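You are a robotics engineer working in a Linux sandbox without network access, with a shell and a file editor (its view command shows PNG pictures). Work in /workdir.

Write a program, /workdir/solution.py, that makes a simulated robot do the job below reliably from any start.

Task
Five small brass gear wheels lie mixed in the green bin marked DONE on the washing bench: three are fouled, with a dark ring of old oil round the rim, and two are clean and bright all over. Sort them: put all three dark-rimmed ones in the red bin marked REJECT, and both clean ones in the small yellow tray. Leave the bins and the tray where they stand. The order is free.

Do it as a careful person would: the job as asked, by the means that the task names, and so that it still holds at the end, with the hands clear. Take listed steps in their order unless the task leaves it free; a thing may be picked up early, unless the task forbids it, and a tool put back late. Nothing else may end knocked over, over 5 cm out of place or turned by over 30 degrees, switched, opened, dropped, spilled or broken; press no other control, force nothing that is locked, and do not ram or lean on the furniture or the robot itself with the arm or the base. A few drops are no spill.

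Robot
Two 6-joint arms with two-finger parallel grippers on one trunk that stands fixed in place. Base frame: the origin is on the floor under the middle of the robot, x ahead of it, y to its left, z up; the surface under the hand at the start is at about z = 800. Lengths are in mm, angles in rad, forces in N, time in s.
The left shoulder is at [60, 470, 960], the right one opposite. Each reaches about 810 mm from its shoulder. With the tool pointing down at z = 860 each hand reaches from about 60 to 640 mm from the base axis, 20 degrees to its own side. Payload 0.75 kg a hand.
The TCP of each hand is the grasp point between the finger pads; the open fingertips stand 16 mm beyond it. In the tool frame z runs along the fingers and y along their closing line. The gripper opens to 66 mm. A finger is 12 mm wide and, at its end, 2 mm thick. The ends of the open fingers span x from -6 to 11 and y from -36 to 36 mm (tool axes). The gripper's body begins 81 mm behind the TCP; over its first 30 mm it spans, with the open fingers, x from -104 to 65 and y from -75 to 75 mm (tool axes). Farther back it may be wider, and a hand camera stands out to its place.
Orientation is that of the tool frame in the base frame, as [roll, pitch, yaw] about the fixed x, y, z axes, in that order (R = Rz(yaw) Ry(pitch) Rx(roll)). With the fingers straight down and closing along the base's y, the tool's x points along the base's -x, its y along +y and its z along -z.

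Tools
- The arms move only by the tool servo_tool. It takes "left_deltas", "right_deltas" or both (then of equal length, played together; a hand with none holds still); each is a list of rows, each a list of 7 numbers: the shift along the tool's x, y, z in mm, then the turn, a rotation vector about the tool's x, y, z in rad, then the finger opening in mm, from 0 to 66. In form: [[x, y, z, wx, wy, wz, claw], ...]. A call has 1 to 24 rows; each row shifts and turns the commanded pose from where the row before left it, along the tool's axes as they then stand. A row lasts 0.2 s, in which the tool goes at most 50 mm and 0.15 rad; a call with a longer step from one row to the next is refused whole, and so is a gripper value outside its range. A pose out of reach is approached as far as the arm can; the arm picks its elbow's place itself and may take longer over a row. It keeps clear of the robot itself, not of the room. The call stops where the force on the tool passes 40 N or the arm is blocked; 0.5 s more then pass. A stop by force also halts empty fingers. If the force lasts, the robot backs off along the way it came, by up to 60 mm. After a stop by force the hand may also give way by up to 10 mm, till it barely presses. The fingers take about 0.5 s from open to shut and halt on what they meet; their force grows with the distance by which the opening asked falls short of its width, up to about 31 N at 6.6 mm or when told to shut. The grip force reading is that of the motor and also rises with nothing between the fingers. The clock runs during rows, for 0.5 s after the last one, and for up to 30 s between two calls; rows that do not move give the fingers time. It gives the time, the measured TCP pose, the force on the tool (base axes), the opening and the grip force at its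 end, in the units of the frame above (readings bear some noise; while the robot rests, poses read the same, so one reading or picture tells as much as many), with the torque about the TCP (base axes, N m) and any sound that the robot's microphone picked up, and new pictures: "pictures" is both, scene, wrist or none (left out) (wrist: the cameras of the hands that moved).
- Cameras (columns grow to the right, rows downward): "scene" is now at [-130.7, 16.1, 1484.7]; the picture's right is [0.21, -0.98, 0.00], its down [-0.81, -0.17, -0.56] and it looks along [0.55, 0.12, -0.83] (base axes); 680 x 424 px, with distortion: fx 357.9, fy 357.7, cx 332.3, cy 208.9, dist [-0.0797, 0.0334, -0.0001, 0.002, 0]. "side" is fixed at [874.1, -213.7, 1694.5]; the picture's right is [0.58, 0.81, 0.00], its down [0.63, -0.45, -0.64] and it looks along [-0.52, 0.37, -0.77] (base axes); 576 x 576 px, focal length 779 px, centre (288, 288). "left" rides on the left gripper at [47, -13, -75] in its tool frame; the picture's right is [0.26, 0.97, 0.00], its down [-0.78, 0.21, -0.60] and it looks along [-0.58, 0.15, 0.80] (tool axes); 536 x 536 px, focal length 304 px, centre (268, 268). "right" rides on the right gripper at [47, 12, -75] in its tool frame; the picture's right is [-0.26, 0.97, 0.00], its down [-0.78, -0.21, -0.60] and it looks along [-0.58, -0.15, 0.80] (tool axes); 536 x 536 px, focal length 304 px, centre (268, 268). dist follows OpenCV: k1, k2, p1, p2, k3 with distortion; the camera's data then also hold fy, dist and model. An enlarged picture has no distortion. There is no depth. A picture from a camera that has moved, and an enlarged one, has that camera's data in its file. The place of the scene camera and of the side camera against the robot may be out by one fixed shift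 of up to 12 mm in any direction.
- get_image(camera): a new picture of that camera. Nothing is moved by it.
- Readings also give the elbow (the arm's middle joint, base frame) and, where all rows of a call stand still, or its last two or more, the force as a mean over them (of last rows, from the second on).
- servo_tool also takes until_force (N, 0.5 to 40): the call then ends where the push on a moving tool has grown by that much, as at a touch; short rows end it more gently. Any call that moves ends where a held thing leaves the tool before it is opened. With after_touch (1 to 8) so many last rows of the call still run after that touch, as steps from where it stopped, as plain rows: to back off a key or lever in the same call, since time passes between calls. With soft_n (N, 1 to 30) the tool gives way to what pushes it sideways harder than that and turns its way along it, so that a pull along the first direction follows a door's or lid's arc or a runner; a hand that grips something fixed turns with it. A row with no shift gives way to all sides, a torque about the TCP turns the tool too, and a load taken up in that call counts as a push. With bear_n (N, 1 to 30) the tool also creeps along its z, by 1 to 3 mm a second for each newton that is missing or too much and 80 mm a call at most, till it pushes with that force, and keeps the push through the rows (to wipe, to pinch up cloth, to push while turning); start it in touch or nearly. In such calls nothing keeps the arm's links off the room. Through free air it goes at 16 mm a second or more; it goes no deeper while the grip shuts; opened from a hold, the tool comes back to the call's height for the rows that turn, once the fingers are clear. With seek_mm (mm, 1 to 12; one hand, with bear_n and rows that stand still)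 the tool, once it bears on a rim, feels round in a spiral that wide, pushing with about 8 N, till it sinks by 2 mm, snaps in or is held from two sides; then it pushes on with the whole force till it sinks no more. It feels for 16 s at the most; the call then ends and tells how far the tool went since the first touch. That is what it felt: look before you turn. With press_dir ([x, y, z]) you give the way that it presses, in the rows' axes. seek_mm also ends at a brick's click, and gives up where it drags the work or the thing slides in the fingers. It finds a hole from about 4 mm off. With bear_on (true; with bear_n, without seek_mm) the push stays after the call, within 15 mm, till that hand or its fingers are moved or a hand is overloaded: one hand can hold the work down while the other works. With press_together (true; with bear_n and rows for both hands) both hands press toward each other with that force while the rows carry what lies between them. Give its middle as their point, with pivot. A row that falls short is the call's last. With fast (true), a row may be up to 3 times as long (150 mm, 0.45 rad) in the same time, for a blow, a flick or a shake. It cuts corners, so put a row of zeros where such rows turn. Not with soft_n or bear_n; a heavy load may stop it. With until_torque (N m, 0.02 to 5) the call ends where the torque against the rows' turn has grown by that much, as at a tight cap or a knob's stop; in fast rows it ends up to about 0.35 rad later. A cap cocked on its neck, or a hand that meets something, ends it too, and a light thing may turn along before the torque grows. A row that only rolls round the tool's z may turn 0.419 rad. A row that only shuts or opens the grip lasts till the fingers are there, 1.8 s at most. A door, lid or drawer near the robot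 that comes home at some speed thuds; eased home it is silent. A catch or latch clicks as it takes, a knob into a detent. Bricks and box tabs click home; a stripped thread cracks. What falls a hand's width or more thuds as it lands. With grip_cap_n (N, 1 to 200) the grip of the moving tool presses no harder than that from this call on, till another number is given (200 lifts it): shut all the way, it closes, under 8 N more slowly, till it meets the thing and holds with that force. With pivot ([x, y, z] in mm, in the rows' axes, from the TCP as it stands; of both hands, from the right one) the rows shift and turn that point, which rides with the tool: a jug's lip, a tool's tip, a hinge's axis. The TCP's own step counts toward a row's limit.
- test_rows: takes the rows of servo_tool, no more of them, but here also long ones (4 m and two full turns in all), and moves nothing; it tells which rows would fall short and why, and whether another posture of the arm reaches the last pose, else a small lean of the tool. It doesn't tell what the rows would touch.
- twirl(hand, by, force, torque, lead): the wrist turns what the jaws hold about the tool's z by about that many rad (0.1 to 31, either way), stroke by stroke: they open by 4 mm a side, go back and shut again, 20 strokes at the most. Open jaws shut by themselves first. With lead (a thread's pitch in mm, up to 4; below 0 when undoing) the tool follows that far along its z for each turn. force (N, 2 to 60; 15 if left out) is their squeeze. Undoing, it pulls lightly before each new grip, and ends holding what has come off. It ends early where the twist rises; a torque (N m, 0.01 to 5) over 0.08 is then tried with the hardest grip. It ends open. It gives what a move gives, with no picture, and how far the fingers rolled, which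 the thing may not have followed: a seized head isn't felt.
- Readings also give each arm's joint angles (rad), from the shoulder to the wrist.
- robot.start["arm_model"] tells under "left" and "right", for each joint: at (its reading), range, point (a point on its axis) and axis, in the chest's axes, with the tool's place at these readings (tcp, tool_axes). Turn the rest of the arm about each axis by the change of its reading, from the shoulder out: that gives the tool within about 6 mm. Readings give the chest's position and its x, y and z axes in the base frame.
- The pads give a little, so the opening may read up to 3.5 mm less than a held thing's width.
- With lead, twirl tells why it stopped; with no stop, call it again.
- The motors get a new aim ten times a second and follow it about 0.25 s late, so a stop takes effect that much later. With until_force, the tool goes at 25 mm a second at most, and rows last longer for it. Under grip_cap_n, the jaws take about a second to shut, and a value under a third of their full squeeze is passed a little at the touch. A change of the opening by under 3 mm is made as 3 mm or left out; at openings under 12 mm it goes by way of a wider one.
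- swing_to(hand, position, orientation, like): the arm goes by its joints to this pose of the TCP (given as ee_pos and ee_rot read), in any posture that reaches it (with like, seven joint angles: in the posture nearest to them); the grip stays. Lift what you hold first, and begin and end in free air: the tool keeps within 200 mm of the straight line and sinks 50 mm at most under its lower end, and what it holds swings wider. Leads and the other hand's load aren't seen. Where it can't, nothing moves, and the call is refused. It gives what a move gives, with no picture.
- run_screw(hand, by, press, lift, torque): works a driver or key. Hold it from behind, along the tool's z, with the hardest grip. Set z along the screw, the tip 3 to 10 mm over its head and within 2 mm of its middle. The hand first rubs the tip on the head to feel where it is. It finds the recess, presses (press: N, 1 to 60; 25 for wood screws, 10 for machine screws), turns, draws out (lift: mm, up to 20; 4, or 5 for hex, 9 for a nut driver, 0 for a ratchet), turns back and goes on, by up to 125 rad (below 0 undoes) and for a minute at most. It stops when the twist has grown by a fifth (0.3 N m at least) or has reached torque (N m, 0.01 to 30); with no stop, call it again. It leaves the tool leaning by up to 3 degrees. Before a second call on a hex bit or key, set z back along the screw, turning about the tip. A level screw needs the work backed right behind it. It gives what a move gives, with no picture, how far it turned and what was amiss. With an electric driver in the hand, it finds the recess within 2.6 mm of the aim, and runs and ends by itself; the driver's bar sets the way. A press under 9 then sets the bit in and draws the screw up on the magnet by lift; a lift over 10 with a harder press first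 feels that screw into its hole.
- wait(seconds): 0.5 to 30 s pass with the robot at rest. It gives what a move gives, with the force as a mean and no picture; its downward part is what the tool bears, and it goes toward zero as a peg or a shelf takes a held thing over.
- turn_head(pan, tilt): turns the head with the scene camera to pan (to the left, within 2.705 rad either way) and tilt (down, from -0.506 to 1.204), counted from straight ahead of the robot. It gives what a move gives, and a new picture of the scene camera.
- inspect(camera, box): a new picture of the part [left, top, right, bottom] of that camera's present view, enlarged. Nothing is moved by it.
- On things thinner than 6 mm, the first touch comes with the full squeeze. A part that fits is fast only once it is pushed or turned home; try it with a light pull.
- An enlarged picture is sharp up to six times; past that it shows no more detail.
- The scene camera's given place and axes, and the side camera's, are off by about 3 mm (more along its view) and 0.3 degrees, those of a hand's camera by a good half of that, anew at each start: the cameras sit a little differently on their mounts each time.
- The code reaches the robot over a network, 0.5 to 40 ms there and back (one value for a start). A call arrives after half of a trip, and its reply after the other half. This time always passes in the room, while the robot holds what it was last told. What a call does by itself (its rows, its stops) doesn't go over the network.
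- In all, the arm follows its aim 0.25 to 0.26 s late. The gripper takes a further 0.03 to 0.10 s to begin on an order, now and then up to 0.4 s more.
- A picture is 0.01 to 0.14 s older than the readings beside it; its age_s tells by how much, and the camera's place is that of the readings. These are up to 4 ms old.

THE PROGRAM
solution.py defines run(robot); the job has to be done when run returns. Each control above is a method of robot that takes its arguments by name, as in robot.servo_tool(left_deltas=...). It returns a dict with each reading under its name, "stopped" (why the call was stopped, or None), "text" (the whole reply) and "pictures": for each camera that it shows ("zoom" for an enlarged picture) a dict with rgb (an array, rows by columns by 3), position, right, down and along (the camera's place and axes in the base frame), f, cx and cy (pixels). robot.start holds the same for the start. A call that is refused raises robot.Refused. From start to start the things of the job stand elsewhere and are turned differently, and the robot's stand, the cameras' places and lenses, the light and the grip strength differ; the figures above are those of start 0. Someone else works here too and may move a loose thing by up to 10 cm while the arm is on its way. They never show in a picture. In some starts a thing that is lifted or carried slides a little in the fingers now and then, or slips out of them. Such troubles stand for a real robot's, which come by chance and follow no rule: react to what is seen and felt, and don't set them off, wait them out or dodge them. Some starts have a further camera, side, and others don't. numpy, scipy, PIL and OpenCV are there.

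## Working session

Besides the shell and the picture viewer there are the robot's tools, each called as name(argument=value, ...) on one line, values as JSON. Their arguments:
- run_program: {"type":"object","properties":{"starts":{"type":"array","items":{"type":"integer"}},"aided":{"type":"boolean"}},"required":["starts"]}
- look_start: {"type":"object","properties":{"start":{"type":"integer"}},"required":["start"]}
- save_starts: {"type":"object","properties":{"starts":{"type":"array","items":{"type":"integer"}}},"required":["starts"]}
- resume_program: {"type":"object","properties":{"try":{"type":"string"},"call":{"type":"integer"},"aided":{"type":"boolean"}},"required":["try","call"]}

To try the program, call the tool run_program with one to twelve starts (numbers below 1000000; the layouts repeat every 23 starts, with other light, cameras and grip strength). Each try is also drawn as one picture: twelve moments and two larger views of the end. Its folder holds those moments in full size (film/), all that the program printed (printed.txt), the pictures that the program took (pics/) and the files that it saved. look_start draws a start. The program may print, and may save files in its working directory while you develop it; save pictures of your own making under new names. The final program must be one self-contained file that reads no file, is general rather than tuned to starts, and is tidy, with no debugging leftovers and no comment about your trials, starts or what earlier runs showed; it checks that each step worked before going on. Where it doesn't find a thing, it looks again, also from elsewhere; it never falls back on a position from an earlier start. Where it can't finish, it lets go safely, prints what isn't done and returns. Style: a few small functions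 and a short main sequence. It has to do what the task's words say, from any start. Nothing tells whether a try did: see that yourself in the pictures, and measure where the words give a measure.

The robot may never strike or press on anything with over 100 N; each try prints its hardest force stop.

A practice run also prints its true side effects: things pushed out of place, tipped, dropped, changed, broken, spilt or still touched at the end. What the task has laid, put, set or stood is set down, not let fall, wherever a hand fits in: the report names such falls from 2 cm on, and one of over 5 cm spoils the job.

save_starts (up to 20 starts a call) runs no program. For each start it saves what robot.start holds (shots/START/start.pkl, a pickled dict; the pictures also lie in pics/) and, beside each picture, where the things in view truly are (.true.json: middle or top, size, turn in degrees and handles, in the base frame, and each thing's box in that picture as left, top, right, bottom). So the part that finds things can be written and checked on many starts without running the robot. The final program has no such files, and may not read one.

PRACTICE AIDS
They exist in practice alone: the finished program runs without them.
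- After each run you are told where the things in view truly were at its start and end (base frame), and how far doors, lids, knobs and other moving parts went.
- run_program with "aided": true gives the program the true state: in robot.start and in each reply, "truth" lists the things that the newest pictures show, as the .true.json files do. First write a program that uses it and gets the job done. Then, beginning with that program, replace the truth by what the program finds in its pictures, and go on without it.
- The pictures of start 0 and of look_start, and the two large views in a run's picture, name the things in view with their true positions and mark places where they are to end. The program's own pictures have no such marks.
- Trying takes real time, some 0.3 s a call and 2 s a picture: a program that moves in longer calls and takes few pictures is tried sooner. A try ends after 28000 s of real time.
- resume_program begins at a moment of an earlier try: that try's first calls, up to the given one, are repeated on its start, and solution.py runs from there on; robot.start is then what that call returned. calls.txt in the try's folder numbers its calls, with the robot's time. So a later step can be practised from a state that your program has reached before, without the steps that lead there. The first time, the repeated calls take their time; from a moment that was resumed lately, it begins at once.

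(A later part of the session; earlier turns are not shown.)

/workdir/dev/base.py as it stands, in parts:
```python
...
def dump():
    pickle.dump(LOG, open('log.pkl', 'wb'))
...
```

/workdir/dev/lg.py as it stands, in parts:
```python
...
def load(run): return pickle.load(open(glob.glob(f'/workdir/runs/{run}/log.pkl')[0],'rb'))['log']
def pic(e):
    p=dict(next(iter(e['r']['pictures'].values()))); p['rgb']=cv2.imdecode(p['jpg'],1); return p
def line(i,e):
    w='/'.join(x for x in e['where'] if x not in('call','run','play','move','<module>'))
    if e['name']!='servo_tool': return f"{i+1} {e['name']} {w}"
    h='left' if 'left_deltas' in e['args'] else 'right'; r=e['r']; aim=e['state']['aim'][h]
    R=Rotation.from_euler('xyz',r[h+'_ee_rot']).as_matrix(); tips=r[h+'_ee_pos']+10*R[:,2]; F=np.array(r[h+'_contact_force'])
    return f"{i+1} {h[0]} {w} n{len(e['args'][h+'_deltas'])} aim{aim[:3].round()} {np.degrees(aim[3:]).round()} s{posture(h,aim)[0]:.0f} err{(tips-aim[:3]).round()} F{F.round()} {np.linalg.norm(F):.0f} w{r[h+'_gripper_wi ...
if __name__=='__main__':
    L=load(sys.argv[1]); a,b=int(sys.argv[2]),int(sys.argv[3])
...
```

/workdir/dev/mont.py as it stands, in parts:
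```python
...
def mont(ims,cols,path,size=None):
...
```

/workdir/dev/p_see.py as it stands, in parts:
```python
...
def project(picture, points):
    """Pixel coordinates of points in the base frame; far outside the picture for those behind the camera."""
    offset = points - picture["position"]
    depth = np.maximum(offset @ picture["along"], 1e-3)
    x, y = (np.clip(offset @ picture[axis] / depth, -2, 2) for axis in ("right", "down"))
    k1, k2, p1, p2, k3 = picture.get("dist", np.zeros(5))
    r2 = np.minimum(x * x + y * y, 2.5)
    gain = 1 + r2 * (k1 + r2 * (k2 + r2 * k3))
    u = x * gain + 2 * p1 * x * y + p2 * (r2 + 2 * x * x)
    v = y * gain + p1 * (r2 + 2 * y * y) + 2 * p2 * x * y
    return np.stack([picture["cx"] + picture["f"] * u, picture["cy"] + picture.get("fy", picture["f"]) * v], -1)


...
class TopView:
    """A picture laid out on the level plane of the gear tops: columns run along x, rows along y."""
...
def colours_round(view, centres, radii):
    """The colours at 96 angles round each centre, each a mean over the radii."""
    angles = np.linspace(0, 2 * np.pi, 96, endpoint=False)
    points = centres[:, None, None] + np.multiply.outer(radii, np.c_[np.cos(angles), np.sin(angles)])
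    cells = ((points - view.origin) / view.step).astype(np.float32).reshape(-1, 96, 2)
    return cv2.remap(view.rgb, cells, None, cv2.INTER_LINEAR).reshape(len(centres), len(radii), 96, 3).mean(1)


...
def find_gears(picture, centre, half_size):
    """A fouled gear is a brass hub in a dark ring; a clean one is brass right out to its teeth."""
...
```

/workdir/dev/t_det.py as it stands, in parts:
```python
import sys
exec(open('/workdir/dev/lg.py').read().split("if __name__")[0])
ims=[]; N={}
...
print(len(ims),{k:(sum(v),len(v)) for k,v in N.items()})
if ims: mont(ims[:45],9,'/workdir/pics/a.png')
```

run_program(starts=[0,2,7,11,15,18,19,22], aided=true)

```text
start 0: the program ran to its end; ended at 235 s after 161 calls; force stops 0; side effects: none; picture: runs/009_start0/film.png
truly, at the start (base frame, mm): oily pinion middle [455.0, 131.0, 812.0], turned 90.0 degrees; inspection reject bin top [452.0, 396.0, 804.0], turned 132.0 degrees; oily pinion middle [405.0, 161.0, 812.0], turned 90.0 degrees; oily pinion middle [505.0, 101.0, 812.0], turned 90.0 degrees; brass pinion middle [405.0, 101.0, 812.0], turned 90.0 degrees; first kit tray top [411.0, -170.0, 803.0], turned -11.0 degrees; brass pinion middle [505.0, 161.0, 812.0], turned 90.0 degrees; kit tray middle [411.0, -170.0, 820.0], turned -13.0 degrees; parts bin middle [455.0, 131.0, 845.0], turned -90.0 degrees; parts bin middle [452.0, 396.0, 835.0], turned 132.0 degrees; ultrasonic cleaner power switch middle [686.0, 80.0, 957.0], turned to 0.0 degrees (shut 0.0, open 90.0); wash button middle [692.0, 195.0, 962.0], slid to -0.0 (shut 0.0, open 4.0)
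truly, at the end (base frame, mm): oily pinion middle [447.0, 390.0, 812.0], turned 65.0 degrees; inspection reject bin top [452.0, 396.0, 804.0], turned 132.0 degrees; oily pinion middle [416.0, 356.0, 812.0], turned 68.0 degrees; oily pinion middle [506.0, 449.0, 812.0], turned -160.0 degrees; brass pinion middle [417.0, -153.0, 811.0], turned 68.0 degrees; first kit tray top [411.0, -170.0, 803.0], turned -11.0 degrees; brass pinion middle [409.0, -192.0, 811.0], turned 134.0 degrees; parts bin middle [452.0, 396.0, 835.0], turned 132.0 degrees; drying heat dial middle [636.0, -555.0, 1025.0], turned to 0.0 degrees (shut 0.0, open 120.0); drying cabinet power switch middle [636.0, -665.0, 1025.0], turned to 0.0 degrees (shut 0.0, open 90.0); sponge middle [430.0, -880.0, 816.0]
truly, parts that move: ultrasonic cleaner power switch turns from 0 (shut) to 90 (open) degrees: 0 at the start, 0 to 0 on the way, 0 at the end; wash button slides from 0 (shut) to 4 (open) mm: -0 at the start, -0 to -0 on the way, -0 at the end; drying heat dial turns from 0 (shut) to 120 (open) degrees: 0 at the start, 0 to 0 on the way, 0 at the end; drying cabinet power switch turns from 0 (shut) to 90 (open) degrees: 0 at the start, 0 to 0 on the way, 0 at the end; wash time dial turns from 0 (shut) to 60 (open) degrees: 0 at the start, 0 to 0 on the way, 0 at the end; washing bench first drawer slides from 0 (shut) to 331 (open) mm: 0 at the start, 0 to 0 on the way, 0 at the end; cleaner lid turns from 0 (shut) to 100 (open) degrees: -0 at the start, -0 to -0 on the way, -0 at the end; drying cabinet door turns from 0 (shut) to 110 (open) degrees: 0 at the start, 0 to 0 on the way, 0 at the end
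left fouled [466. 127.] -> red 0
left fouled [403. 158.] -> red 1
left fouled [503.  95.] -> red 3
left clean [406.  97.] -> green 12
right clean [347. -31.] -> yellow 2
left clean [508. 154.] -> green 18
right clean [351. -24.] -> yellow 6
[('fouled', array([455., 386.])), ('fouled', array([423., 357.])), ('fouled', array([514., 445.])), ('clean', array([ 423., -162.])), ('clean', array([ 415., -201.]))]

start 2: the program ran to its end; ended at 328 s after 216 calls; force stops 2, the hardest at 40 N; side effects: none; picture: runs/009_start2/film.png
truly, at the start (base frame, mm): oily pinion middle [505.0, 138.0, 812.0], turned 90.0 degrees; inspection reject bin top [453.0, 355.0, 804.0], turned -111.0 degrees; oily pinion middle [455.0, 168.0, 812.0], turned 90.0 degrees; oily pinion middle [555.0, 108.0, 812.0], turned 90.0 degrees; brass pinion middle [455.0, 108.0, 812.0], turned 90.0 degrees; first kit tray top [581.0, -70.0, 803.0], turned -113.0 degrees; brass pinion middle [555.0, 168.0, 812.0], turned 90.0 degrees; parts bin middle [453.0, 355.0, 835.0], turned -111.0 degrees; parts bin middle [505.0, 138.0, 845.0], turned -90.0 degrees; wash button middle [742.0, 195.0, 962.0], slid to -0.0 (shut 0.0, open 4.0); kit tray middle [581.0, -70.0, 820.0], turned -114.0 degrees; cleaner lid middle [787.0, 390.0, 953.0], turned to -0.0 degrees (shut 0.0, open 100.0); wash time dial middle [736.0, 140.0, 882.0], turned to 0.0 degrees (shut 0.0, open 60.0); ultrasonic cleaner power switch middle [736.0, 80.0, 957.0], turned to 0.0 degrees (shut 0.0, open 90.0); washing bench first drawer middle [548.0, 120.0, 676.0], slid to 0.0 (shut 0.0, open 331.0)
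truly, at the end (base frame, mm): oily pinion middle [462.0, 348.0, 812.0], turned 78.0 degrees; inspection reject bin top [457.0, 351.0, 804.0], turned -105.0 degrees; oily pinion middle [416.0, 362.0, 812.0], turned 11.0 degrees; oily pinion middle [532.0, 329.0, 812.0], turned 74.0 degrees; brass pinion middle [584.0, -107.0, 811.0], turned -160.0 degrees; first kit tray top [581.0, -70.0, 803.0], turned -113.0 degrees; brass pinion middle [567.0, -51.0, 811.0], turned 161.0 degrees; parts bin middle [457.0, 351.0, 835.0], turned -105.0 degrees; sponge middle [480.0, -880.0, 816.0]
truly, parts that move: wash button slides from 0 (shut) to 4 (open) mm: -0 at the start, -0 to -0 on the way, -0 at the end; cleaner lid turns from 0 (shut) to 100 (open) degrees: -0 at the start, -0 to -0 on the way, -0 at the end; wash time dial turns from 0 (shut) to 60 (open) degrees: 0 at the start, 0 to 0 on the way, 0 at the end; ultrasonic cleaner power switch turns from 0 (shut) to 90 (open) degrees: 0 at the start, 0 to 0 on the way, 0 at the end; washing bench first drawer slides from 0 (shut) to 331 (open) mm: 0 at the start, 0 to 0 on the way, 0 at the end; drying cabinet door turns from 0 (shut) to 110 (open) degrees: 0 at the start, 0 to 0 on the way, 0 at the end; drying heat dial turns from 0 (shut) to 120 (open) degrees: 0 at the start, 0 to 0 on the way, 0 at the end; drying cabinet power switch turns from 0 (shut) to 90 (open) degrees: 0 at the start, 0 to 0 on the way, 0 at the end
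left fouled [520. 126.] -> red 0
left fouled [454. 167.] -> red 1
left fouled [555. 101.] -> red 2
   STOP call 64 stopped in row 6 (left hand): the force on the tool passed its limit at 40 N (the readings are from after the stop); the commanded pose is now the mea
Trouble: the left hand was stopped.
   STOP call 73 stopped in row 1 (left hand): the force on the tool passed its limit at 40 N (the readings are from after the stop); the commanded pose is now the mea
Trouble: the left hand was stopped.
left fouled [502. 139.] -> red 6
left clean [452. 106.] -> green 27
   STOP call 120 stopped in row 6 (left hand): the held thing left the tool; the commanded pose is now the measured one
Trouble: the gear slipped out of the left hand.
left clean [445. 114.] -> green 28
right clean [401. -54.] -> yellow 18
left clean [564. 168.] -> green 41
right clean [397. -47.] -> yellow 23
[('fouled', array([469., 347.])), ('fouled', array([422., 361.])), ('fouled', array([542., 336.])), ('clean', array([ 586., -115.])), ('clean', array([570., -59.]))]

start 7: the program ran to its end; ended at 166 s after 111 calls; force stops 0; side effects: none; picture: runs/009_start7/film.png
truly, at the start (base frame, mm): oily pinion middle [505.0, -197.0, 812.0], turned 90.0 degrees; inspection reject bin top [465.0, 46.0, 804.0], turned 43.0 degrees; oily pinion middle [455.0, -167.0, 812.0], turned 90.0 degrees; oily pinion middle [555.0, -227.0, 812.0], turned 90.0 degrees; brass pinion middle [455.0, -227.0, 812.0], turned 90.0 degrees; first kit tray top [461.0, -426.0, 803.0], turned -120.0 degrees; brass pinion middle [555.0, -167.0, 812.0], turned 90.0 degrees; parts bin middle [465.0, 46.0, 835.0], turned 43.0 degrees; kit tray middle [461.0, -426.0, 820.0], turned -122.0 degrees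; drying cabinet door middle [678.0, -361.0, 1000.0], turned to 0.0 degrees (shut 0.0, open 110.0); parts bin middle [505.0, -197.0, 845.0], turned -90.0 degrees; drying heat dial middle [686.0, -605.0, 1025.0], turned to 0.0 degrees (shut 0.0, open 120.0)
truly, at the end (base frame, mm): oily pinion middle [502.0, 7.0, 812.0], turned 127.0 degrees; inspection reject bin top [465.0, 46.0, 804.0], turned 43.0 degrees; oily pinion middle [435.0, 78.0, 812.0], turned 44.0 degrees; oily pinion middle [465.0, 40.0, 812.0], turned -165.0 degrees; brass pinion middle [452.0, -443.0, 811.0], turned 146.0 degrees; first kit tray top [461.0, -426.0, 803.0], turned -120.0 degrees; brass pinion middle [474.0, -415.0, 811.0], turned 84.0 degrees; kit tray middle [461.0, -426.0, 820.0], turned -122.0 degrees
truly, parts that move: drying cabinet door turns from 0 (shut) to 110 (open) degrees: 0 at the start, 0 to 0 on the way, 0 at the end; drying heat dial turns from 0 (shut) to 120 (open) degrees: 0 at the start, 0 to 0 on the way, 0 at the end; drying cabinet power switch turns from 0 (shut) to 90 (open) degrees: 0 at the start, 0 to 0 on the way, 0 at the end; ultrasonic cleaner power switch turns from 0 (shut) to 90 (open) degrees: 0 at the start, 0 to 0 on the way, 0 at the end; wash button slides from 0 (shut) to 4 (open) mm: -0 at the start, -0 to -0 on the way, -0 at the end; wash time dial turns from 0 (shut) to 60 (open) degrees: 0 at the start, 0 to 0 on the way, 0 at the end; washing bench first drawer slides from 0 (shut) to 331 (open) mm: 0 at the start, 0 to 0 on the way, 0 at the end; cleaner lid turns from 0 (shut) to 100 (open) degrees: -0 at the start, -0 to -0 on the way, -0 at the end
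right clean [ 558. -166.] -> yellow 2
right clean [ 455. -225.] -> yellow 9
right fouled [ 510. -197.] -> red 11
right fouled [ 558. -229.] -> red 10
right fouled [ 455. -164.] -> red 16
[('clean', array([ 491., -419.])), ('clean', array([ 469., -448.])), ('fouled', array([520.,   9.])), ('fouled', array([482.,  43.])), ('fouled', array([452.,  81.]))]

start 11: the program ran to its end; ended at 301 s after 202 calls; force stops 0; side effects: none; picture: runs/009_start11/film.png
truly, at the start (base frame, mm): oily pinion middle [405.0, 91.0, 812.0], turned 90.0 degrees; inspection reject bin top [434.0, 398.0, 804.0], turned -7.0 degrees; oily pinion middle [355.0, 121.0, 812.0], turned 90.0 degrees; oily pinion middle [455.0, 61.0, 812.0], turned 90.0 degrees; brass pinion middle [355.0, 61.0, 812.0], turned 90.0 degrees; first kit tray top [466.0, -147.0, 803.0], turned -162.0 degrees; brass pinion middle [455.0, 121.0, 812.0], turned 90.0 degrees; parts bin middle [405.0, 91.0, 845.0], turned -90.0 degrees; kit tray middle [466.0, -147.0, 820.0], turned -163.0 degrees; drying cabinet door middle [578.0, -311.0, 1000.0], turned to 0.0 degrees (shut 0.0, open 110.0); wash button middle [642.0, 195.0, 962.0], slid to -0.0 (shut 0.0, open 4.0); ultrasonic cleaner power switch middle [636.0, 80.0, 957.0], turned to 0.0 degrees (shut 0.0, open 90.0); parts bin middle [434.0, 398.0, 835.0], turned -7.0 degrees; wash time dial middle [636.0, 140.0, 882.0], turned to 0.0 degrees (shut 0.0, open 60.0)
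truly, at the end (base frame, mm): oily pinion middle [436.0, 437.0, 812.0], turned 175.0 degrees; inspection reject bin top [435.0, 424.0, 804.0], turned -6.0 degrees; oily pinion middle [438.0, 503.0, 812.0], turned 110.0 degrees; oily pinion middle [419.0, 388.0, 812.0], turned 55.0 degrees; brass pinion middle [454.0, -145.0, 811.0], turned 80.0 degrees; first kit tray top [466.0, -149.0, 803.0], turned -161.0 degrees; brass pinion middle [489.0, -147.0, 811.0], turned 63.0 degrees; parts bin middle [435.0, 424.0, 835.0], turned -6.0 degrees; drying heat dial middle [586.0, -555.0, 1025.0], turned to 0.0 degrees (shut 0.0, open 120.0); drying cabinet power switch middle [586.0, -665.0, 1025.0], turned to 0.0 degrees (shut 0.0, open 90.0); sponge middle [380.0, -880.0, 816.0]; side panel middle [455.0, 890.0, 815.0], turned -90.0 degrees
truly, parts that move: drying cabinet door turns from 0 (shut) to 110 (open) degrees: 0 at the start, 0 to 0 on the way, 0 at the end; wash button slides from 0 (shut) to 4 (open) mm: -0 at the start, -0 to -0 on the way, -0 at the end; ultrasonic cleaner power switch turns from 0 (shut) to 90 (open) degrees: 0 at the start, 0 to 0 on the way, 0 at the end; wash time dial turns from 0 (shut) to 60 (open) degrees: 0 at the start, 0 to 0 on the way, 0 at the end; drying heat dial turns from 0 (shut) to 120 (open) degrees: 0 at the start, 0 to 0 on the way, 0 at the end; drying cabinet power switch turns from 0 (shut) to 90 (open) degrees: 0 at the start, 0 to 0 on the way, 0 at the end; washing bench first drawer slides from 0 (shut) to 331 (open) mm: 0 at the start, 0 to 0 on the way, 0 at the end; cleaner lid turns from 0 (shut) to 100 (open) degrees: -0 at the start, -0 to -0 on the way, -0 at the end
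left fouled [397.  96.] -> red 1
left fouled [362. 126.] -> red 1
left fouled [459.  70.] -> red 1
right clean [355.  66.] -> yellow 7
   STOP call 89 stopped in row 17 (right hand): the held thing left the tool; the commanded pose is now the measured one
Trouble: the gear slipped out of the right hand.
right clean [409. -81.] -> yellow 11
left clean [451. 135.] -> green 30
Trouble: the clean gear has moved.
left clean [449. 128.] -> green 28
right clean [322. -51.] -> yellow 16
[('fouled', array([432., 444.])), ('fouled', array([431., 510.])), ('fouled', array([416., 396.])), ('clean', array([ 449., -138.])), ('clean', array([ 485., -140.]))]

start 15: the program ran to its end; ended at 175 s after 122 calls; force stops 0; side effects: none; picture: runs/009_start15/film.png
truly, at the start (base frame, mm): oily pinion middle [455.0, -151.0, 812.0], turned 90.0 degrees; inspection reject bin top [399.0, 107.0, 804.0], turned 129.0 degrees; oily pinion middle [405.0, -121.0, 812.0], turned 90.0 degrees; oily pinion middle [505.0, -181.0, 812.0], turned 90.0 degrees; brass pinion middle [405.0, -181.0, 812.0], turned 90.0 degrees; first kit tray top [449.0, -411.0, 803.0], turned 107.0 degrees; brass pinion middle [505.0, -121.0, 812.0], turned 90.0 degrees; parts bin middle [399.0, 107.0, 835.0], turned 129.0 degrees; drying cabinet door middle [628.0, -311.0, 1000.0], turned to 0.0 degrees (shut 0.0, open 110.0); kit tray middle [449.0, -411.0, 820.0], turned 105.0 degrees; parts bin middle [455.0, -151.0, 845.0], turned -90.0 degrees; drying heat dial middle [636.0, -555.0, 1025.0], turned to 0.0 degrees (shut 0.0, open 120.0); ultrasonic cleaner power switch middle [686.0, 80.0, 957.0], turned to 0.0 degrees (shut 0.0, open 90.0); drying cabinet power switch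 middle [636.0, -665.0, 1025.0], turned to 0.0 degrees (shut 0.0, open 90.0); washing bench first drawer middle [498.0, 120.0, 676.0], slid to 0.0 (shut 0.0, open 331.0)
truly, at the end (base frame, mm): oily pinion middle [358.0, 82.0, 812.0], turned 136.0 degrees; inspection reject bin top [395.0, 107.0, 804.0], turned 128.0 degrees; oily pinion middle [399.0, 101.0, 812.0], turned -127.0 degrees; oily pinion middle [364.0, 139.0, 812.0], turned -127.0 degrees; brass pinion middle [448.0, -419.0, 811.0], turned 133.0 degrees; first kit tray top [449.0, -411.0, 803.0], turned 107.0 degrees; brass pinion middle [440.0, -381.0, 811.0], turned 135.0 degrees; kit tray middle [449.0, -411.0, 820.0], turned 105.0 degrees; drying heat dial middle [636.0, -555.0, 1025.0], turned to 0.0 degrees (shut 0.0, open 120.0); drying cabinet power switch middle [636.0, -665.0, 1025.0], turned to 0.0 degrees (shut 0.0, open 90.0); sponge middle [430.0, -880.0, 816.0]
truly, parts that move: drying cabinet door turns from 0 (shut) to 110 (open) degrees: 0 at the start, 0 to 0 on the way, 0 at the end; drying heat dial turns from 0 (shut) to 120 (open) degrees: 0 at the start, 0 to 0 on the way, 0 at the end; ultrasonic cleaner power switch turns from 0 (shut) to 90 (open) degrees: 0 at the start, 0 to 0 on the way, 0 at the end; drying cabinet power switch turns from 0 (shut) to 90 (open) degrees: 0 at the start, 0 to 0 on the way, 0 at the end; washing bench first drawer slides from 0 (shut) to 331 (open) mm: 0 at the start, 0 to 0 on the way, 0 at the end; wash time dial turns from 0 (shut) to 60 (open) degrees: 0 at the start, 0 to 0 on the way, 0 at the end; washing bench second drawer slides from 0 (shut) to 331 (open) mm: 0 at the start, 0 to 0 on the way, 0 at the end; wash button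 slides from 0 (shut) to 4 (open) mm: -0 at the start, -0 to -0 on the way, -0 at the end
right clean [ 411. -185.] -> yellow 3
right fouled [ 454. -150.] -> red 7
right fouled [ 404. -120.] -> red 14
right clean [ 504. -122.] -> yellow 16
right fouled [ 506. -183.] -> red 22
[('clean', array([ 443., -418.])), ('fouled', array([356.,  84.])), ('fouled', array([397., 104.])), ('clean', array([ 436., -379.])), ('fouled', array([368., 143.]))]

start 18: the program ran to its end; ended at 516 s after 325 calls; force stops 4, the hardest at 50 N; side effects: qc reject bin was pushed out of place; picture: runs/009_start18/film.png
truly, at the start (base frame, mm): oily pinion middle [505.0, -102.0, 812.0], turned 90.0 degrees; inspection reject bin top [430.0, 150.0, 804.0], turned -180.0 degrees; oily pinion middle [455.0, -72.0, 812.0], turned 90.0 degrees; oily pinion middle [555.0, -132.0, 812.0], turned 90.0 degrees; brass pinion middle [455.0, -132.0, 812.0], turned 90.0 degrees; first kit tray top [516.0, -381.0, 803.0], turned 146.0 degrees; brass pinion middle [555.0, -72.0, 812.0], turned 90.0 degrees; parts bin middle [430.0, 150.0, 835.0], turned -180.0 degrees; kit tray middle [516.0, -381.0, 820.0], turned 144.0 degrees; drying cabinet door middle [678.0, -311.0, 1000.0], turned to 0.0 degrees (shut 0.0, open 110.0); parts bin middle [505.0, -102.0, 845.0], turned -90.0 degrees; drying heat dial middle [686.0, -555.0, 1025.0], turned to 0.0 degrees (shut 0.0, open 120.0)
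truly, at the end (base frame, mm): oily pinion middle [466.0, 71.0, 812.0], turned 86.0 degrees; inspection reject bin top [481.0, 119.0, 804.0], turned 157.0 degrees; oily pinion middle [495.0, 29.0, 812.0], turned 70.0 degrees; oily pinion middle [487.0, 159.0, 812.0], turned -28.0 degrees; brass pinion middle [500.0, -409.0, 811.0], turned 63.0 degrees; first kit tray top [516.0, -381.0, 803.0], turned 146.0 degrees; brass pinion middle [521.0, -372.0, 811.0], turned 80.0 degrees; kit tray middle [516.0, -381.0, 820.0], turned 144.0 degrees; sponge middle [480.0, -880.0, 816.0]
truly, parts that move: drying cabinet door turns from 0 (shut) to 110 (open) degrees: 0 at the start, 0 to 0 on the way, 0 at the end; drying heat dial turns from 0 (shut) to 120 (open) degrees: 0 at the start, 0 to 0 on the way, 0 at the end; ultrasonic cleaner power switch turns from 0 (shut) to 90 (open) degrees: 0 at the start, 0 to 0 on the way, 0 at the end; washing bench first drawer slides from 0 (shut) to 331 (open) mm: 0 at the start, 0 to 0 on the way, 0 at the end; wash time dial turns from 0 (shut) to 60 (open) degrees: 0 at the start, 0 to 0 on the way, 0 at the end; wash button slides from 0 (shut) to 4 (open) mm: -0 at the start, -0 to -0 on the way, -0 at the end; drying cabinet power switch turns from 0 (shut) to 90 (open) degrees: 0 at the start, 0 to 0 on the way, 0 at the end; washing bench second drawer slides from 0 (shut) to 331 (open) mm: 0 at the start, 0 to 0 on the way, 0 at the end
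right clean [ 460. -141.] -> yellow 3
Trouble: the right hand missed the gear.
right clean [558. -64.] -> yellow 5
right clean [ 506. -179.] -> yellow 20
Trouble: the clean gear has moved.
left fouled [451. -62.] -> red 19
Trouble: the fouled gear has moved.
right clean [ 501. -178.] -> yellow 21
left fouled [450. -66.] -> red 20
Trouble: the fouled gear has moved.
left fouled [463. -70.] -> red 34
Trouble: the fouled gear has moved.
left fouled [455. -70.] -> red 38
Trouble: the fouled gear has moved.
left fouled [454. -71.] -> red 44
right fouled [ 509. -100.] -> green 28
left fouled [441. -83.] -> red 21
right fouled [ 558. -129.] -> green 36
left fouled [435. -87.] -> red 30
Trouble: the fouled gear has moved.
right fouled [ 438. -128.] -> red 65
Trouble: the red box isn't where it was.
   STOP call 245 stopped in row 3 (right hand): the force on the tool passed its limit at 40 N (the readings are from after the stop); the commanded pose is now the me
Trouble: something is in the way of the gear.
right fouled [512. -96.] -> green 23
   STOP call 273 stopped in row 5 (right hand): the force on the tool passed its limit at 50 N (the readings are from after the stop); the commanded pose is now the me
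   STOP call 274 stopped in row 5 (right hand): the force on the tool passed its limit at 49 N (the readings are from after the stop); the commanded pose is now the me
   STOP call 275 stopped in row 5 (right hand): the force on the tool passed its limit at 44 N (the readings are from after the stop); the commanded pose is now the me
Trouble: the right hand was stopped.
left fouled [397.   8.] -> red 4
[('clean', array([ 525., -391.])), ('clean', array([ 503., -428.])), ('fouled', array([534., 102.])), ('fouled', array([472.,  59.])), ('fouled', array([493., 149.]))]

start 19: the program ran to its end; ended at 215 s after 140 calls; force stops 0; side effects: none; picture: runs/009_start19/film.png
truly, at the start (base frame, mm): oily pinion middle [405.0, -201.0, 812.0], turned 90.0 degrees; inspection reject bin top [396.0, 15.0, 804.0], turned 99.0 degrees; oily pinion middle [355.0, -171.0, 812.0], turned 90.0 degrees; oily pinion middle [455.0, -231.0, 812.0], turned 90.0 degrees; brass pinion middle [355.0, -231.0, 812.0], turned 90.0 degrees; first kit tray top [472.0, -487.0, 803.0], turned -166.0 degrees; brass pinion middle [455.0, -171.0, 812.0], turned 90.0 degrees; parts bin middle [396.0, 15.0, 835.0], turned 99.0 degrees; drying cabinet door middle [578.0, -311.0, 1000.0], turned to 0.0 degrees (shut 0.0, open 110.0); parts bin middle [405.0, -201.0, 845.0], turned -90.0 degrees; kit tray middle [472.0, -487.0, 820.0], turned -167.0 degrees; ultrasonic cleaner power switch middle [636.0, 80.0, 957.0], turned to 0.0 degrees (shut 0.0, open 90.0); wash time dial middle [636.0, 140.0, 882.0], turned to 0.0 degrees (shut 0.0, open 60.0); wash button middle [642.0, 195.0, 962.0], slid to -0.0 (shut 0.0, open 4.0); washing bench first drawer middle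 [448.0, 120.0, 676.0], slid to 0.0 (shut 0.0, open 331.0); drying cabinet power switch middle [586.0, -665.0, 1025.0], turned to 0.0 degrees (shut 0.0, open 90.0)
truly, at the end (base frame, mm): oily pinion middle [353.0, 6.0, 812.0], turned 102.0 degrees; inspection reject bin top [396.0, 15.0, 804.0], turned 99.0 degrees; oily pinion middle [433.0, 10.0, 812.0], turned 84.0 degrees; oily pinion middle [390.0, 46.0, 812.0], turned -126.0 degrees; brass pinion middle [455.0, -486.0, 811.0], turned -10.0 degrees; first kit tray top [472.0, -487.0, 803.0], turned -166.0 degrees; brass pinion middle [486.0, -503.0, 811.0], turned 60.0 degrees; drying heat dial middle [586.0, -555.0, 1025.0], turned to 0.0 degrees (shut 0.0, open 120.0); kit tray middle [472.0, -487.0, 820.0], turned -167.0 degrees; drying cabinet power switch middle [586.0, -665.0, 1025.0], turned to 0.0 degrees (shut 0.0, open 90.0); sponge middle [380.0, -880.0, 816.0]; side panel middle [455.0, 890.0, 815.0], turned -90.0 degrees
truly, parts that move: drying cabinet door turns from 0 (shut) to 110 (open) degrees: 0 at the start, 0 to 0 on the way, 0 at the end; ultrasonic cleaner power switch turns from 0 (shut) to 90 (open) degrees: 0 at the start, 0 to 0 on the way, 0 at the end; wash time dial turns from 0 (shut) to 60 (open) degrees: 0 at the start, 0 to 0 on the way, 0 at the end; wash button slides from 0 (shut) to 4 (open) mm: -0 at the start, -0 to -0 on the way, -0 at the end; washing bench first drawer slides from 0 (shut) to 331 (open) mm: 0 at the start, 0 to 0 on the way, 0 at the end; drying cabinet power switch turns from 0 (shut) to 90 (open) degrees: 0 at the start, 0 to 0 on the way, 0 at the end; drying heat dial turns from 0 (shut) to 120 (open) degrees: 0 at the start, 0 to 0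 on the way, 0 at the end; washing bench second drawer slides from 0 (shut) to 331 (open) mm: 0 at the start, 0 to 0 on the way, 0 at the end
right fouled [ 364. -177.] -> red 0
Trouble: the right hand missed the gear.
right fouled [ 405. -204.] -> red 1
right fouled [ 406. -134.] -> red 4
right fouled [ 448. -236.] -> red 7
right clean [ 360. -224.] -> yellow 9
right clean [ 461. -181.] -> yellow 20
   STOP call 110 stopped in row 6 (right hand): the held thing left the tool; the commanded pose is now the measured one
Trouble: the gear slipped out of the right hand.
right clean [ 446. -170.] -> yellow 21
[('fouled', array([355.,   4.])), ('fouled', array([435.,   8.])), ('fouled', array([392.,  44.])), ('clean', array([ 456., -491.])), ('clean', array([ 488., -509.]))]

start 22: the program ran to its end; ended at 355 s after 237 calls; force stops 0; side effects: none; picture: runs/009_start22/film.png
truly, at the start (base frame, mm): oily pinion middle [455.0, 129.0, 812.0], turned 90.0 degrees; inspection reject bin top [400.0, 361.0, 804.0], turned -87.0 degrees; oily pinion middle [405.0, 159.0, 812.0], turned 90.0 degrees; oily pinion middle [505.0, 99.0, 812.0], turned 90.0 degrees; brass pinion middle [405.0, 99.0, 812.0], turned 90.0 degrees; first kit tray top [557.0, -57.0, 803.0], turned 113.0 degrees; brass pinion middle [505.0, 159.0, 812.0], turned 90.0 degrees; parts bin middle [455.0, 129.0, 845.0], turned -90.0 degrees; parts bin middle [400.0, 361.0, 835.0], turned -87.0 degrees; kit tray middle [557.0, -57.0, 820.0], turned 112.0 degrees; wash button middle [692.0, 195.0, 962.0], slid to -0.0 (shut 0.0, open 4.0); ultrasonic cleaner power switch middle [686.0, 80.0, 957.0], turned to 0.0 degrees (shut 0.0, open 90.0); drying cabinet door middle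 [628.0, -311.0, 1000.0], turned to 0.0 degrees (shut 0.0, open 110.0)
truly, at the end (base frame, mm): oily pinion middle [436.0, 366.0, 812.0], turned 35.0 degrees; inspection reject bin top [400.0, 361.0, 804.0], turned -87.0 degrees; oily pinion middle [391.0, 373.0, 812.0], turned 75.0 degrees; oily pinion middle [565.0, -65.0, 811.0], turned -92.0 degrees; brass pinion middle [531.0, -52.0, 811.0], turned -134.0 degrees; first kit tray top [556.0, -56.0, 803.0], turned 113.0 degrees; brass pinion middle [506.0, 160.0, 812.0], turned 91.0 degrees; parts bin middle [400.0, 361.0, 835.0], turned -87.0 degrees; drying heat dial middle [636.0, -555.0, 1025.0], turned to 0.0 degrees (shut 0.0, open 120.0); drying cabinet power switch middle [636.0, -665.0, 1025.0], turned to 0.0 degrees (shut 0.0, open 90.0); sponge middle [430.0, -880.0, 816.0]
truly, parts that move: wash button slides from 0 (shut) to 4 (open) mm: -0 at the start, -0 to -0 on the way, -0 at the end; ultrasonic cleaner power switch turns from 0 (shut) to 90 (open) degrees: 0 at the start, 0 to 0 on the way, 0 at the end; drying cabinet door turns from 0 (shut) to 110 (open) degrees: 0 at the start, 0 to 0 on the way, 0 at the end; drying heat dial turns from 0 (shut) to 120 (open) degrees: 0 at the start, 0 to 0 on the way, 0 at the end; drying cabinet power switch turns from 0 (shut) to 90 (open) degrees: 0 at the start, 0 to 0 on the way, 0 at the end; wash time dial turns from 0 (shut) to 60 (open) degrees: 0 at the start, 0 to 0 on the way, 0 at the end; washing bench first drawer slides from 0 (shut) to 331 (open) mm: 0 at the start, 0 to 0 on the way, 0 at the end; cleaner lid turns from 0 (shut) to 100 (open) degrees: -0 at the start, -0 to -0 on the way, -0 at the end
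left fouled [466. 127.] -> red 0
   STOP call 15 stopped in row 6 (left hand): the held thing left the tool; the commanded pose is now the measured one
Trouble: the gear slipped out of the left hand.
left fouled [408. 170.] -> red 2
left fouled [450. 150.] -> red 0
left fouled [505. 111.] -> red 2
   STOP call 67 stopped in row 9 (left hand): the held thing left the tool; the commanded pose is now the measured one
Trouble: the gear slipped out of the left hand.
left clean [405. 103.] -> green 33
right clean [348. -43.] -> yellow 24
left clean [395. 151.] -> green 43
right clean [352. -40.] -> yellow 19
[('fouled', array([395., 396.])), ('fouled', array([441., 389.])), ('clean', array([522., -58.])), ('clean', array([556., -74.]))]
```

```bash
cd /workdir && cat > dev/show.py <<'EOF'
import sys
exec(open('/workdir/dev/lg.py').read().split("if __name__")[0])
L=load(sys.argv[1]); ims=[]
for a in sys.argv[3:]:
    i=int(a)-1
    while not L[i]['r']['pictures']: i+=1
    im=pic(L[i])['rgb']; k=int(sys.argv[2])/im.shape[0]; im=cv2.resize(im,None,fx=k,fy=k,interpolation=cv2.INTER_AREA)
    cv2.putText(im,str(i+1),(3,16),0,0.6,(255,0,255),2); ims.append(im)
mont(ims,max(1,1500//max(i.shape[1] for i in ims)),'/workdir/pics/a.png')
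EOF
cat > dev/tr.py <<'EOF'
import sys
exec(open('/workdir/dev/lg.py').read().split("if __name__")[0])
L=load(sys.argv[1]); last=set()
for i in range(int(sys.argv[2])-1,min(int(sys.argv[3]),len(L))):
    T=L[i]['r'].get('truth',[])
    cur={(t['name'][:6],*t['centre'],round(t['yaw']),t.get('tilt')) for t in T if 'centre' in t and (sys.argv[4] in t['name'])}
    if cur-last: print(i+1,*[' '.join('%g'%v if not isinstance(v,str) else v for v in c)+' |' for c in cur-last])
    last|=cur
EOF
python3 dev/lg.py 009_start22 60 80 | cut -c1-150; python3 dev/tr.py 009_start22 60 140 pinion | head -20
```

```text
60 l sort_known_gears/carry/pick_up n7 aim[503. 110. 854.] [ 11. -13. -58.] s512 err[-7.  8.  3.] F[-13.  11.   1.] 17 w51.0
61 get_image carry/pick_up/look/look_at_gears/picture
62 l carry/pick_up/settle n1 aim[507. 106. 854.] [ 11. -13. -58.] s517 err[-6.  7.  4.] F[-16.  12.  -1.] 20 w51.0
63 l carry/pick_up/settle n4 aim[506. 107. 811.] [ 11. -13. -58.] s518 err[2. 1. 8.] F[-6.  5.  4.] 9 w51.0
64 l carry/pick_up/settle n1 aim[505. 106. 807.] [ 11. -13. -58.] s517 err[3. 0. 8.] F[-1.  2.  5.] 6 w51.0
65 get_image sort_known_gears/carry/pick_up/picture
66 l sort_known_gears/carry/pick_up/set_opening n3 aim[505. 106. 807.] [ 11. -13. -58.] s517 err[3. 0. 8.] F[-4.  4.  6.] 8 w34.4
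67 l hover/travel/rise n9 aim[505. 106. 958.] [ 11. -13. -58.] s516 err[-28.  28. -15.] F[ 4. -2.  2.] 5 w5.5 STOP
    stopped in row 9 (left hand): the held thing left the tool; the commanded pose is now the measured one
68 l park/travel/rise n1 aim[497. 110. 958.] [ 10. -12. -58.] s518 err[-25.  28. -16.] F[ 5. -4. -6.] 9 w5.5
69 l take_turn/park/travel n15 aim[ 230.  600. 1050.] [0. 0. 0.] s369 err[-4. -1. -4.] F[-6. -7. -8.] 12 w5.5
70 turn_head take_stock/survey
71 inspect take_stock/survey/zoom_on
72 inspect take_stock/survey/zoom_on
73 inspect take_stock/survey/zoom_on
74 r take_stock/peek/travel n16 aim[522. -83. 988.] [11.  9. 40.] s560 err[-37. -29.   6.] F[-17. -15.  -6.] 24 w65.9
75 get_image take_stock/peek/picture
76 r take_turn/park/travel n16 aim[ 230. -600. 1050.] [0. 0. 0.] s369 err[-2.  5. -6.] F[ -6.   6. -11.] 14 w65.9
77 l take_stock/peek/travel n8 aim[364. 382. 988.] [  0.   0. -16.] s396 err[-6.  1.  1.] F[-11.   3.  -4.] 12 w65.9
78 get_image take_stock/peek/picture
79 l take_stock/peek/travel n8 aim[425. 161. 988.] [  0.   0. -40.] s534 err[-4.  2.  4.] F[-14.  13.  -6.] 20 w65.9
80 get_image take_stock/peek/picture
60 oily p 505 99 812 90 0 | oily p 436 366 812 35 0 | brass  505 159 812 90 0 | oily p 391 373 812 75 0 | brass  405 99 812 90 0 |
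66 oily p 507 100 812 90 0 |
67 brass  404 97 812 93 0 | oily p 389 139 812 115 180 | brass  506 160 812 91 0 |
118 oily p 388 141 812 113 180 | brass  399 104 942 93 3 |
119 brass  336 -31 965 104 10 |
121 brass  346 -53 870 102 11 |
123 brass  342 -50 862 102 11 |
124 brass  344 -59 818 102 11 |
125 brass  344 -59 811 102 10 |
126 brass  345 -60 808 102 0 |
139 brass  342 -58 808 101 0 |
140 brass  339 -67 942 101 3 |
```

```bash
cd /workdir && python3 dev/show.py 009_start22 420 71 80 && python3 - <<'EOF'
import sys
exec(open('/workdir/dev/lg.py').read().split("if __name__")[0])
L=load('009_start22')
ims=[]
for i,e in enumerate(L):
    if e['r']['pictures'] and e['name']!='turn_head':
        for t in e['r'].get('truth',[]):
            if t['name']=='oily pinion' and t.get('tilt',0)>100:
                p=pic(e); uv=project(p,np.array(t['centre'])); H,W=p['rgb'].shape[:2]
                if 25<uv[0]<W-25 and 25<uv[1]<H-25:
                    r=int(p['f']*38/np.linalg.norm(t['centre']-p['position'])); im=cv2.getRectSubPix(p['rgb'],(2*r,2*r),tuple(map(float,uv)))
                    im=cv2.resize(im,(166,166),interpolation=cv2.INTER_CUBIC); cv2.putText(im,str(i+1)+e['name'][0],(2,12),0,0.45,(255,0,255),1); ims.append(im)
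print(len(ims)); mont(ims[:36],9,'/workdir/pics/b.png')
EOF
```

```text
42
```

View /workdir/pics/b.png

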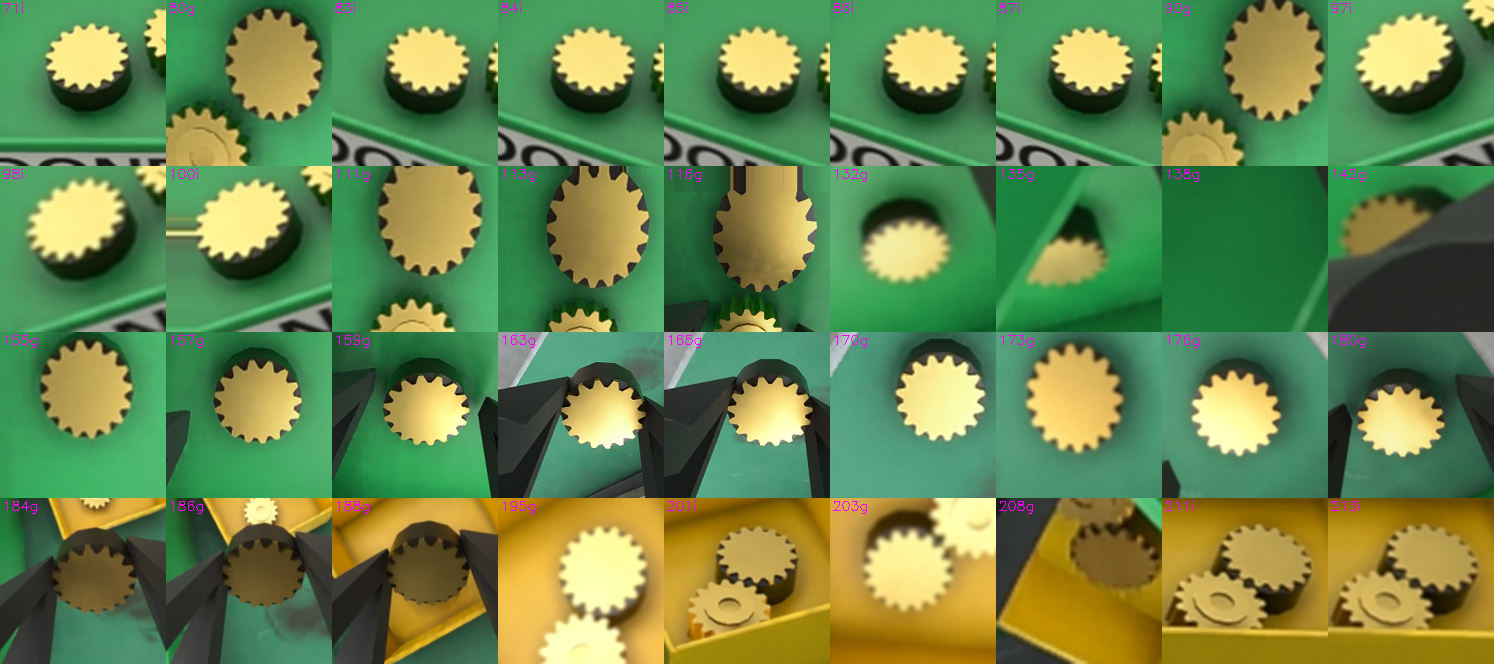

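```bash
cd /workdir && cat > dev/collect.py <<'EOF'
# collects top-view crops of toothed gears with their true kind
import sys
exec(open('/workdir/dev/lg.py').read().split("if __name__")[0])
D=[]
for run in sys.argv[2:]:
    L=load(run); rec=[]
    for i,e in enumerate(L):
        if not e['r']['pictures'] or e['name']=='turn_head' or e['args'].get('camera')=='scene' and e['name']=='get_image': continue
        p=pic(e); T=[t for t in e['r'].get('truth',[]) if 'pinion' in t['name'] and 'centre' in t]
        for t in T:
            if t['centre'][2]>815 or (t['name'][0]=='o' and t['tilt']<100): continue
            c=np.array(t['centre'][:2]); uv=project(p,np.array(t['centre'])); H,W=p['rgb'].shape[:2]
            if not(25<uv[0]<W-25 and 25<uv[1]<H-25): continue
            if e['name']!='inspect' and np.linalg.norm(c-e['state']['aim'][next(iter(e['r']['pictures']))][:2])>130: continue
            key=(tuple(c),tuple(np.round(p['position'],0)),e['name'])
            if key in rec: continue
            rec.append(key)
            for g in find_gears(p,c,25):
                if np.linalg.norm(g.xy-c)<26: D.append(dict(tag=f'{run[9:]}:{i+1}{e["name"][0]}',kind=t['name'][0],tilt=t['tilt'],xy=g.xy,view=TopView(p,g.xy,45,0.75).__dict__)); break
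pickle.dump(D,open(sys.argv[1],'wb')); print(len(D))
EOF
(python3 dev/collect.py /tmp/c1.pkl 009_start22 009_start0 009_start2 009_start7 & python3 dev/collect.py /tmp/c2.pkl 009_start11 009_start15 009_start18 009_start19; wait)
cat > dev/t_gap.py <<'EOF'
import sys
exec(open('/workdir/dev/lg.py').read().split("if __name__")[0])
D=sum((pickle.load(open(f,'rb')) for f in sys.argv[1:]),[])
import matplotlib; matplotlib.use('Agg'); import matplotlib.pyplot as plt
fig,ax=plt.subplots(1,3,figsize=(15,5))
for d in D:
    v=TopView.__new__(TopView); v.__dict__=d['view']; xy=d['xy']
    centres = xy + 0.75 * np.array([(x, y) for x in range(-5, 6) for y in range(-5, 6)])
    C=colours_round(v, centres, (14.5, 15.5, 16.5, 17.5))
    P=(np.abs(np.fft.rfft(np.sqrt(C),axis=1))**2).sum(-1); k=P[:,16].argmax(); c=centres[k]
    ring=colours_round(v,c[None],(15.5,16.2))[0]; face=colours_round(v,c[None],(11.5,12.5))[0].mean(0)
    gaps=ring[np.argsort(ring[:,0])[:20]]; gap=np.median(gaps,0)
    dirn=v.eye[:2]-c; band=dirn*16/(v.eye[2]-803); n=np.linalg.norm(band)
    a=np.arctan2(band[1],band[0])+np.linspace(-0.9,0.9,40)
    pts=c+17.5*np.c_[np.cos(a),np.sin(a)]+band*0.5
    cells=((pts-v.origin)/v.step).astype(np.float32)[None]; side=cv2.remap(v.rgb,cells,None,cv2.INTER_LINEAR)[0]
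    sm=side.mean(0)
    col='r' if d['kind']=='o' else 'b' if d['tilt']<100 else 'c'; mk='o' if d['tag'][-1]=='i' else 'x'
    ax[0].plot(np.log(gap[1]/gap[0]+1e-3),np.log(gap[2]/gap[0]+1e-3),col+mk)
    ax[1].plot(np.log(gap[1]/gap[0]+1e-3)-np.log(face[1]/face[0]),np.log(gap[2]/gap[0]+1e-3)-np.log(face[2]/face[0]),col+mk)
    if n>5: ax[2].plot(np.log(sm[1]/sm[0]),np.log(sm[2]/np.sqrt(sm[0]*sm[1])+1e-3),col+mk)
for a in ax: a.set_xlim(-1,2); a.set_ylim(-3,1.5); a.grid()
plt.tight_layout(); plt.savefig('/workdir/pics/a.png',dpi=90)
EOF
python3 dev/t_gap.py /tmp/c1.pkl /tmp/c2.pkl
```

```text
102
146Traceback (most recent call last):
  File "/workdir/dev/t_gap.py", line 4, in <module>
    import matplotlib; matplotlib.use('Agg'); import matplotlib.pyplot as plt
    ^^^^^^^^^^^^^^^^^
ModuleNotFoundError: No module named 'matplotlib'
```

View /workdir/pics/a.png

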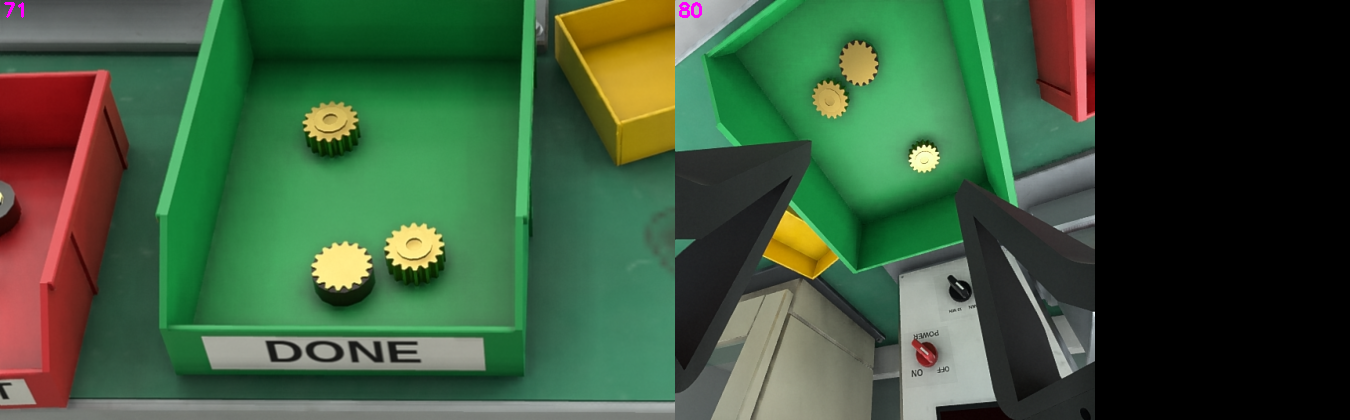

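```bash
cd /workdir && python3 - <<'EOF'
s=open('dev/t_gap.py').read()
s=s.replace("import matplotlib; matplotlib.use('Agg'); import matplotlib.pyplot as plt\nfig,ax=plt.subplots(1,3,figsize=(15,5))","""class Ax:
    def __init__(s):
        s.im=np.full((400,400,3),255,np.uint8)
        for t in np.arange(-3,3,0.5):
            cv2.line(s.im,s.p(t,-3),s.p(t,3),(0,0,0) if t==0 else (220,)*3); cv2.line(s.im,s.p(-3,t),s.p(3,t),(0,0,0) if t==0 else (220,)*3)
    def p(s,x,y): return int(np.clip((x+1)/2.5*400,2,397)),int(np.clip((1-y)/3.5*400,2,397))
    def plot(s,x,y,st):
        c={'r':(255,0,0),'b':(0,0,255),'c':(0,200,200)}[st[0]]
        cv2.circle(s.im,s.p(x,y),3,c,1) if st[1]=='o' else cv2.drawMarker(s.im,s.p(x,y),c,1,5)
ax=[Ax() for _ in range(3)]""")
s=s[:s.index("for a in ax: a.set_xlim")]+"mont([a.im for a in ax],3,'/workdir/pics/a.png')\n"
open('dev/t_gap.py','w').write(s)
EOF
python3 dev/t_gap.py /tmp/c1.pkl /tmp/c2.pkl 2>&1 | tail -3
```

```text
    def p(s,x,y): return int(np.clip((x+1)/2.5*400,2,397)),int(np.clip((1-y)/3.5*400,2,397))
                         ~~~^^^^^^^^^^^^^^^^^^^^^^^^^^^^^^
ValueError: cannot convert float NaN to integer
```

View /workdir/pics/a.png

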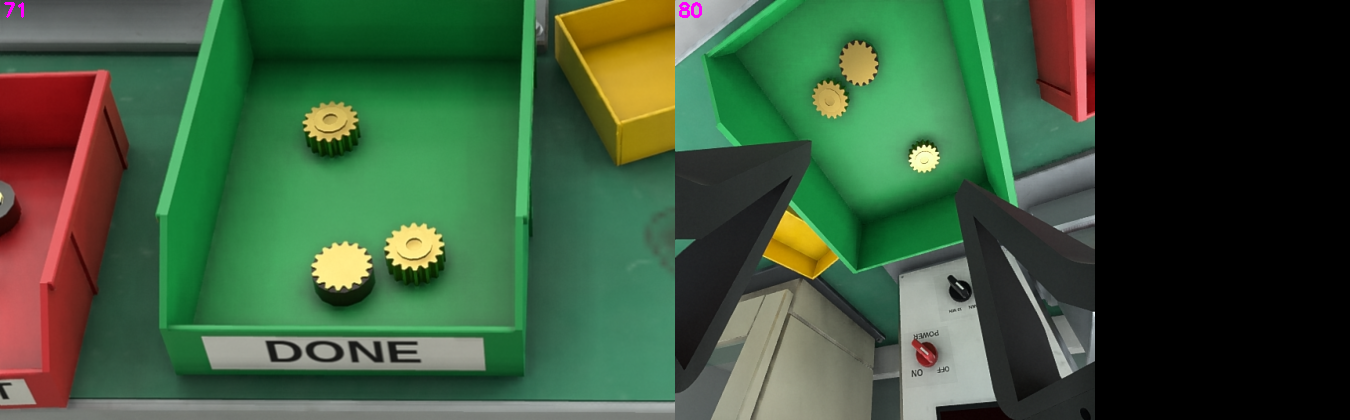

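```bash
cd /workdir && sed -i 's/    def plot(s,x,y,st):/    def plot(s,x,y,st):\n        if not np.isfinite(x+y): return/' dev/t_gap.py && python3 dev/t_gap.py /tmp/c1.pkl /tmp/c2.pkl 2>&1 | grep -v Warn | tail -3; ls -la pics/a.png
```

```text
  ax[0].plot(np.log(gap[1]/gap[0]+1e-3),np.log(gap[2]/gap[0]+1e-3),col+mk)
  ax[1].plot(np.log(gap[1]/gap[0]+1e-3)-np.log(face[1]/face[0]),np.log(gap[2]/gap[0]+1e-3)-np.log(face[2]/face[0]),col+mk)
-rw-r--r-- 1 agent agent 39861 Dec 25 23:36 pics/a.png
```

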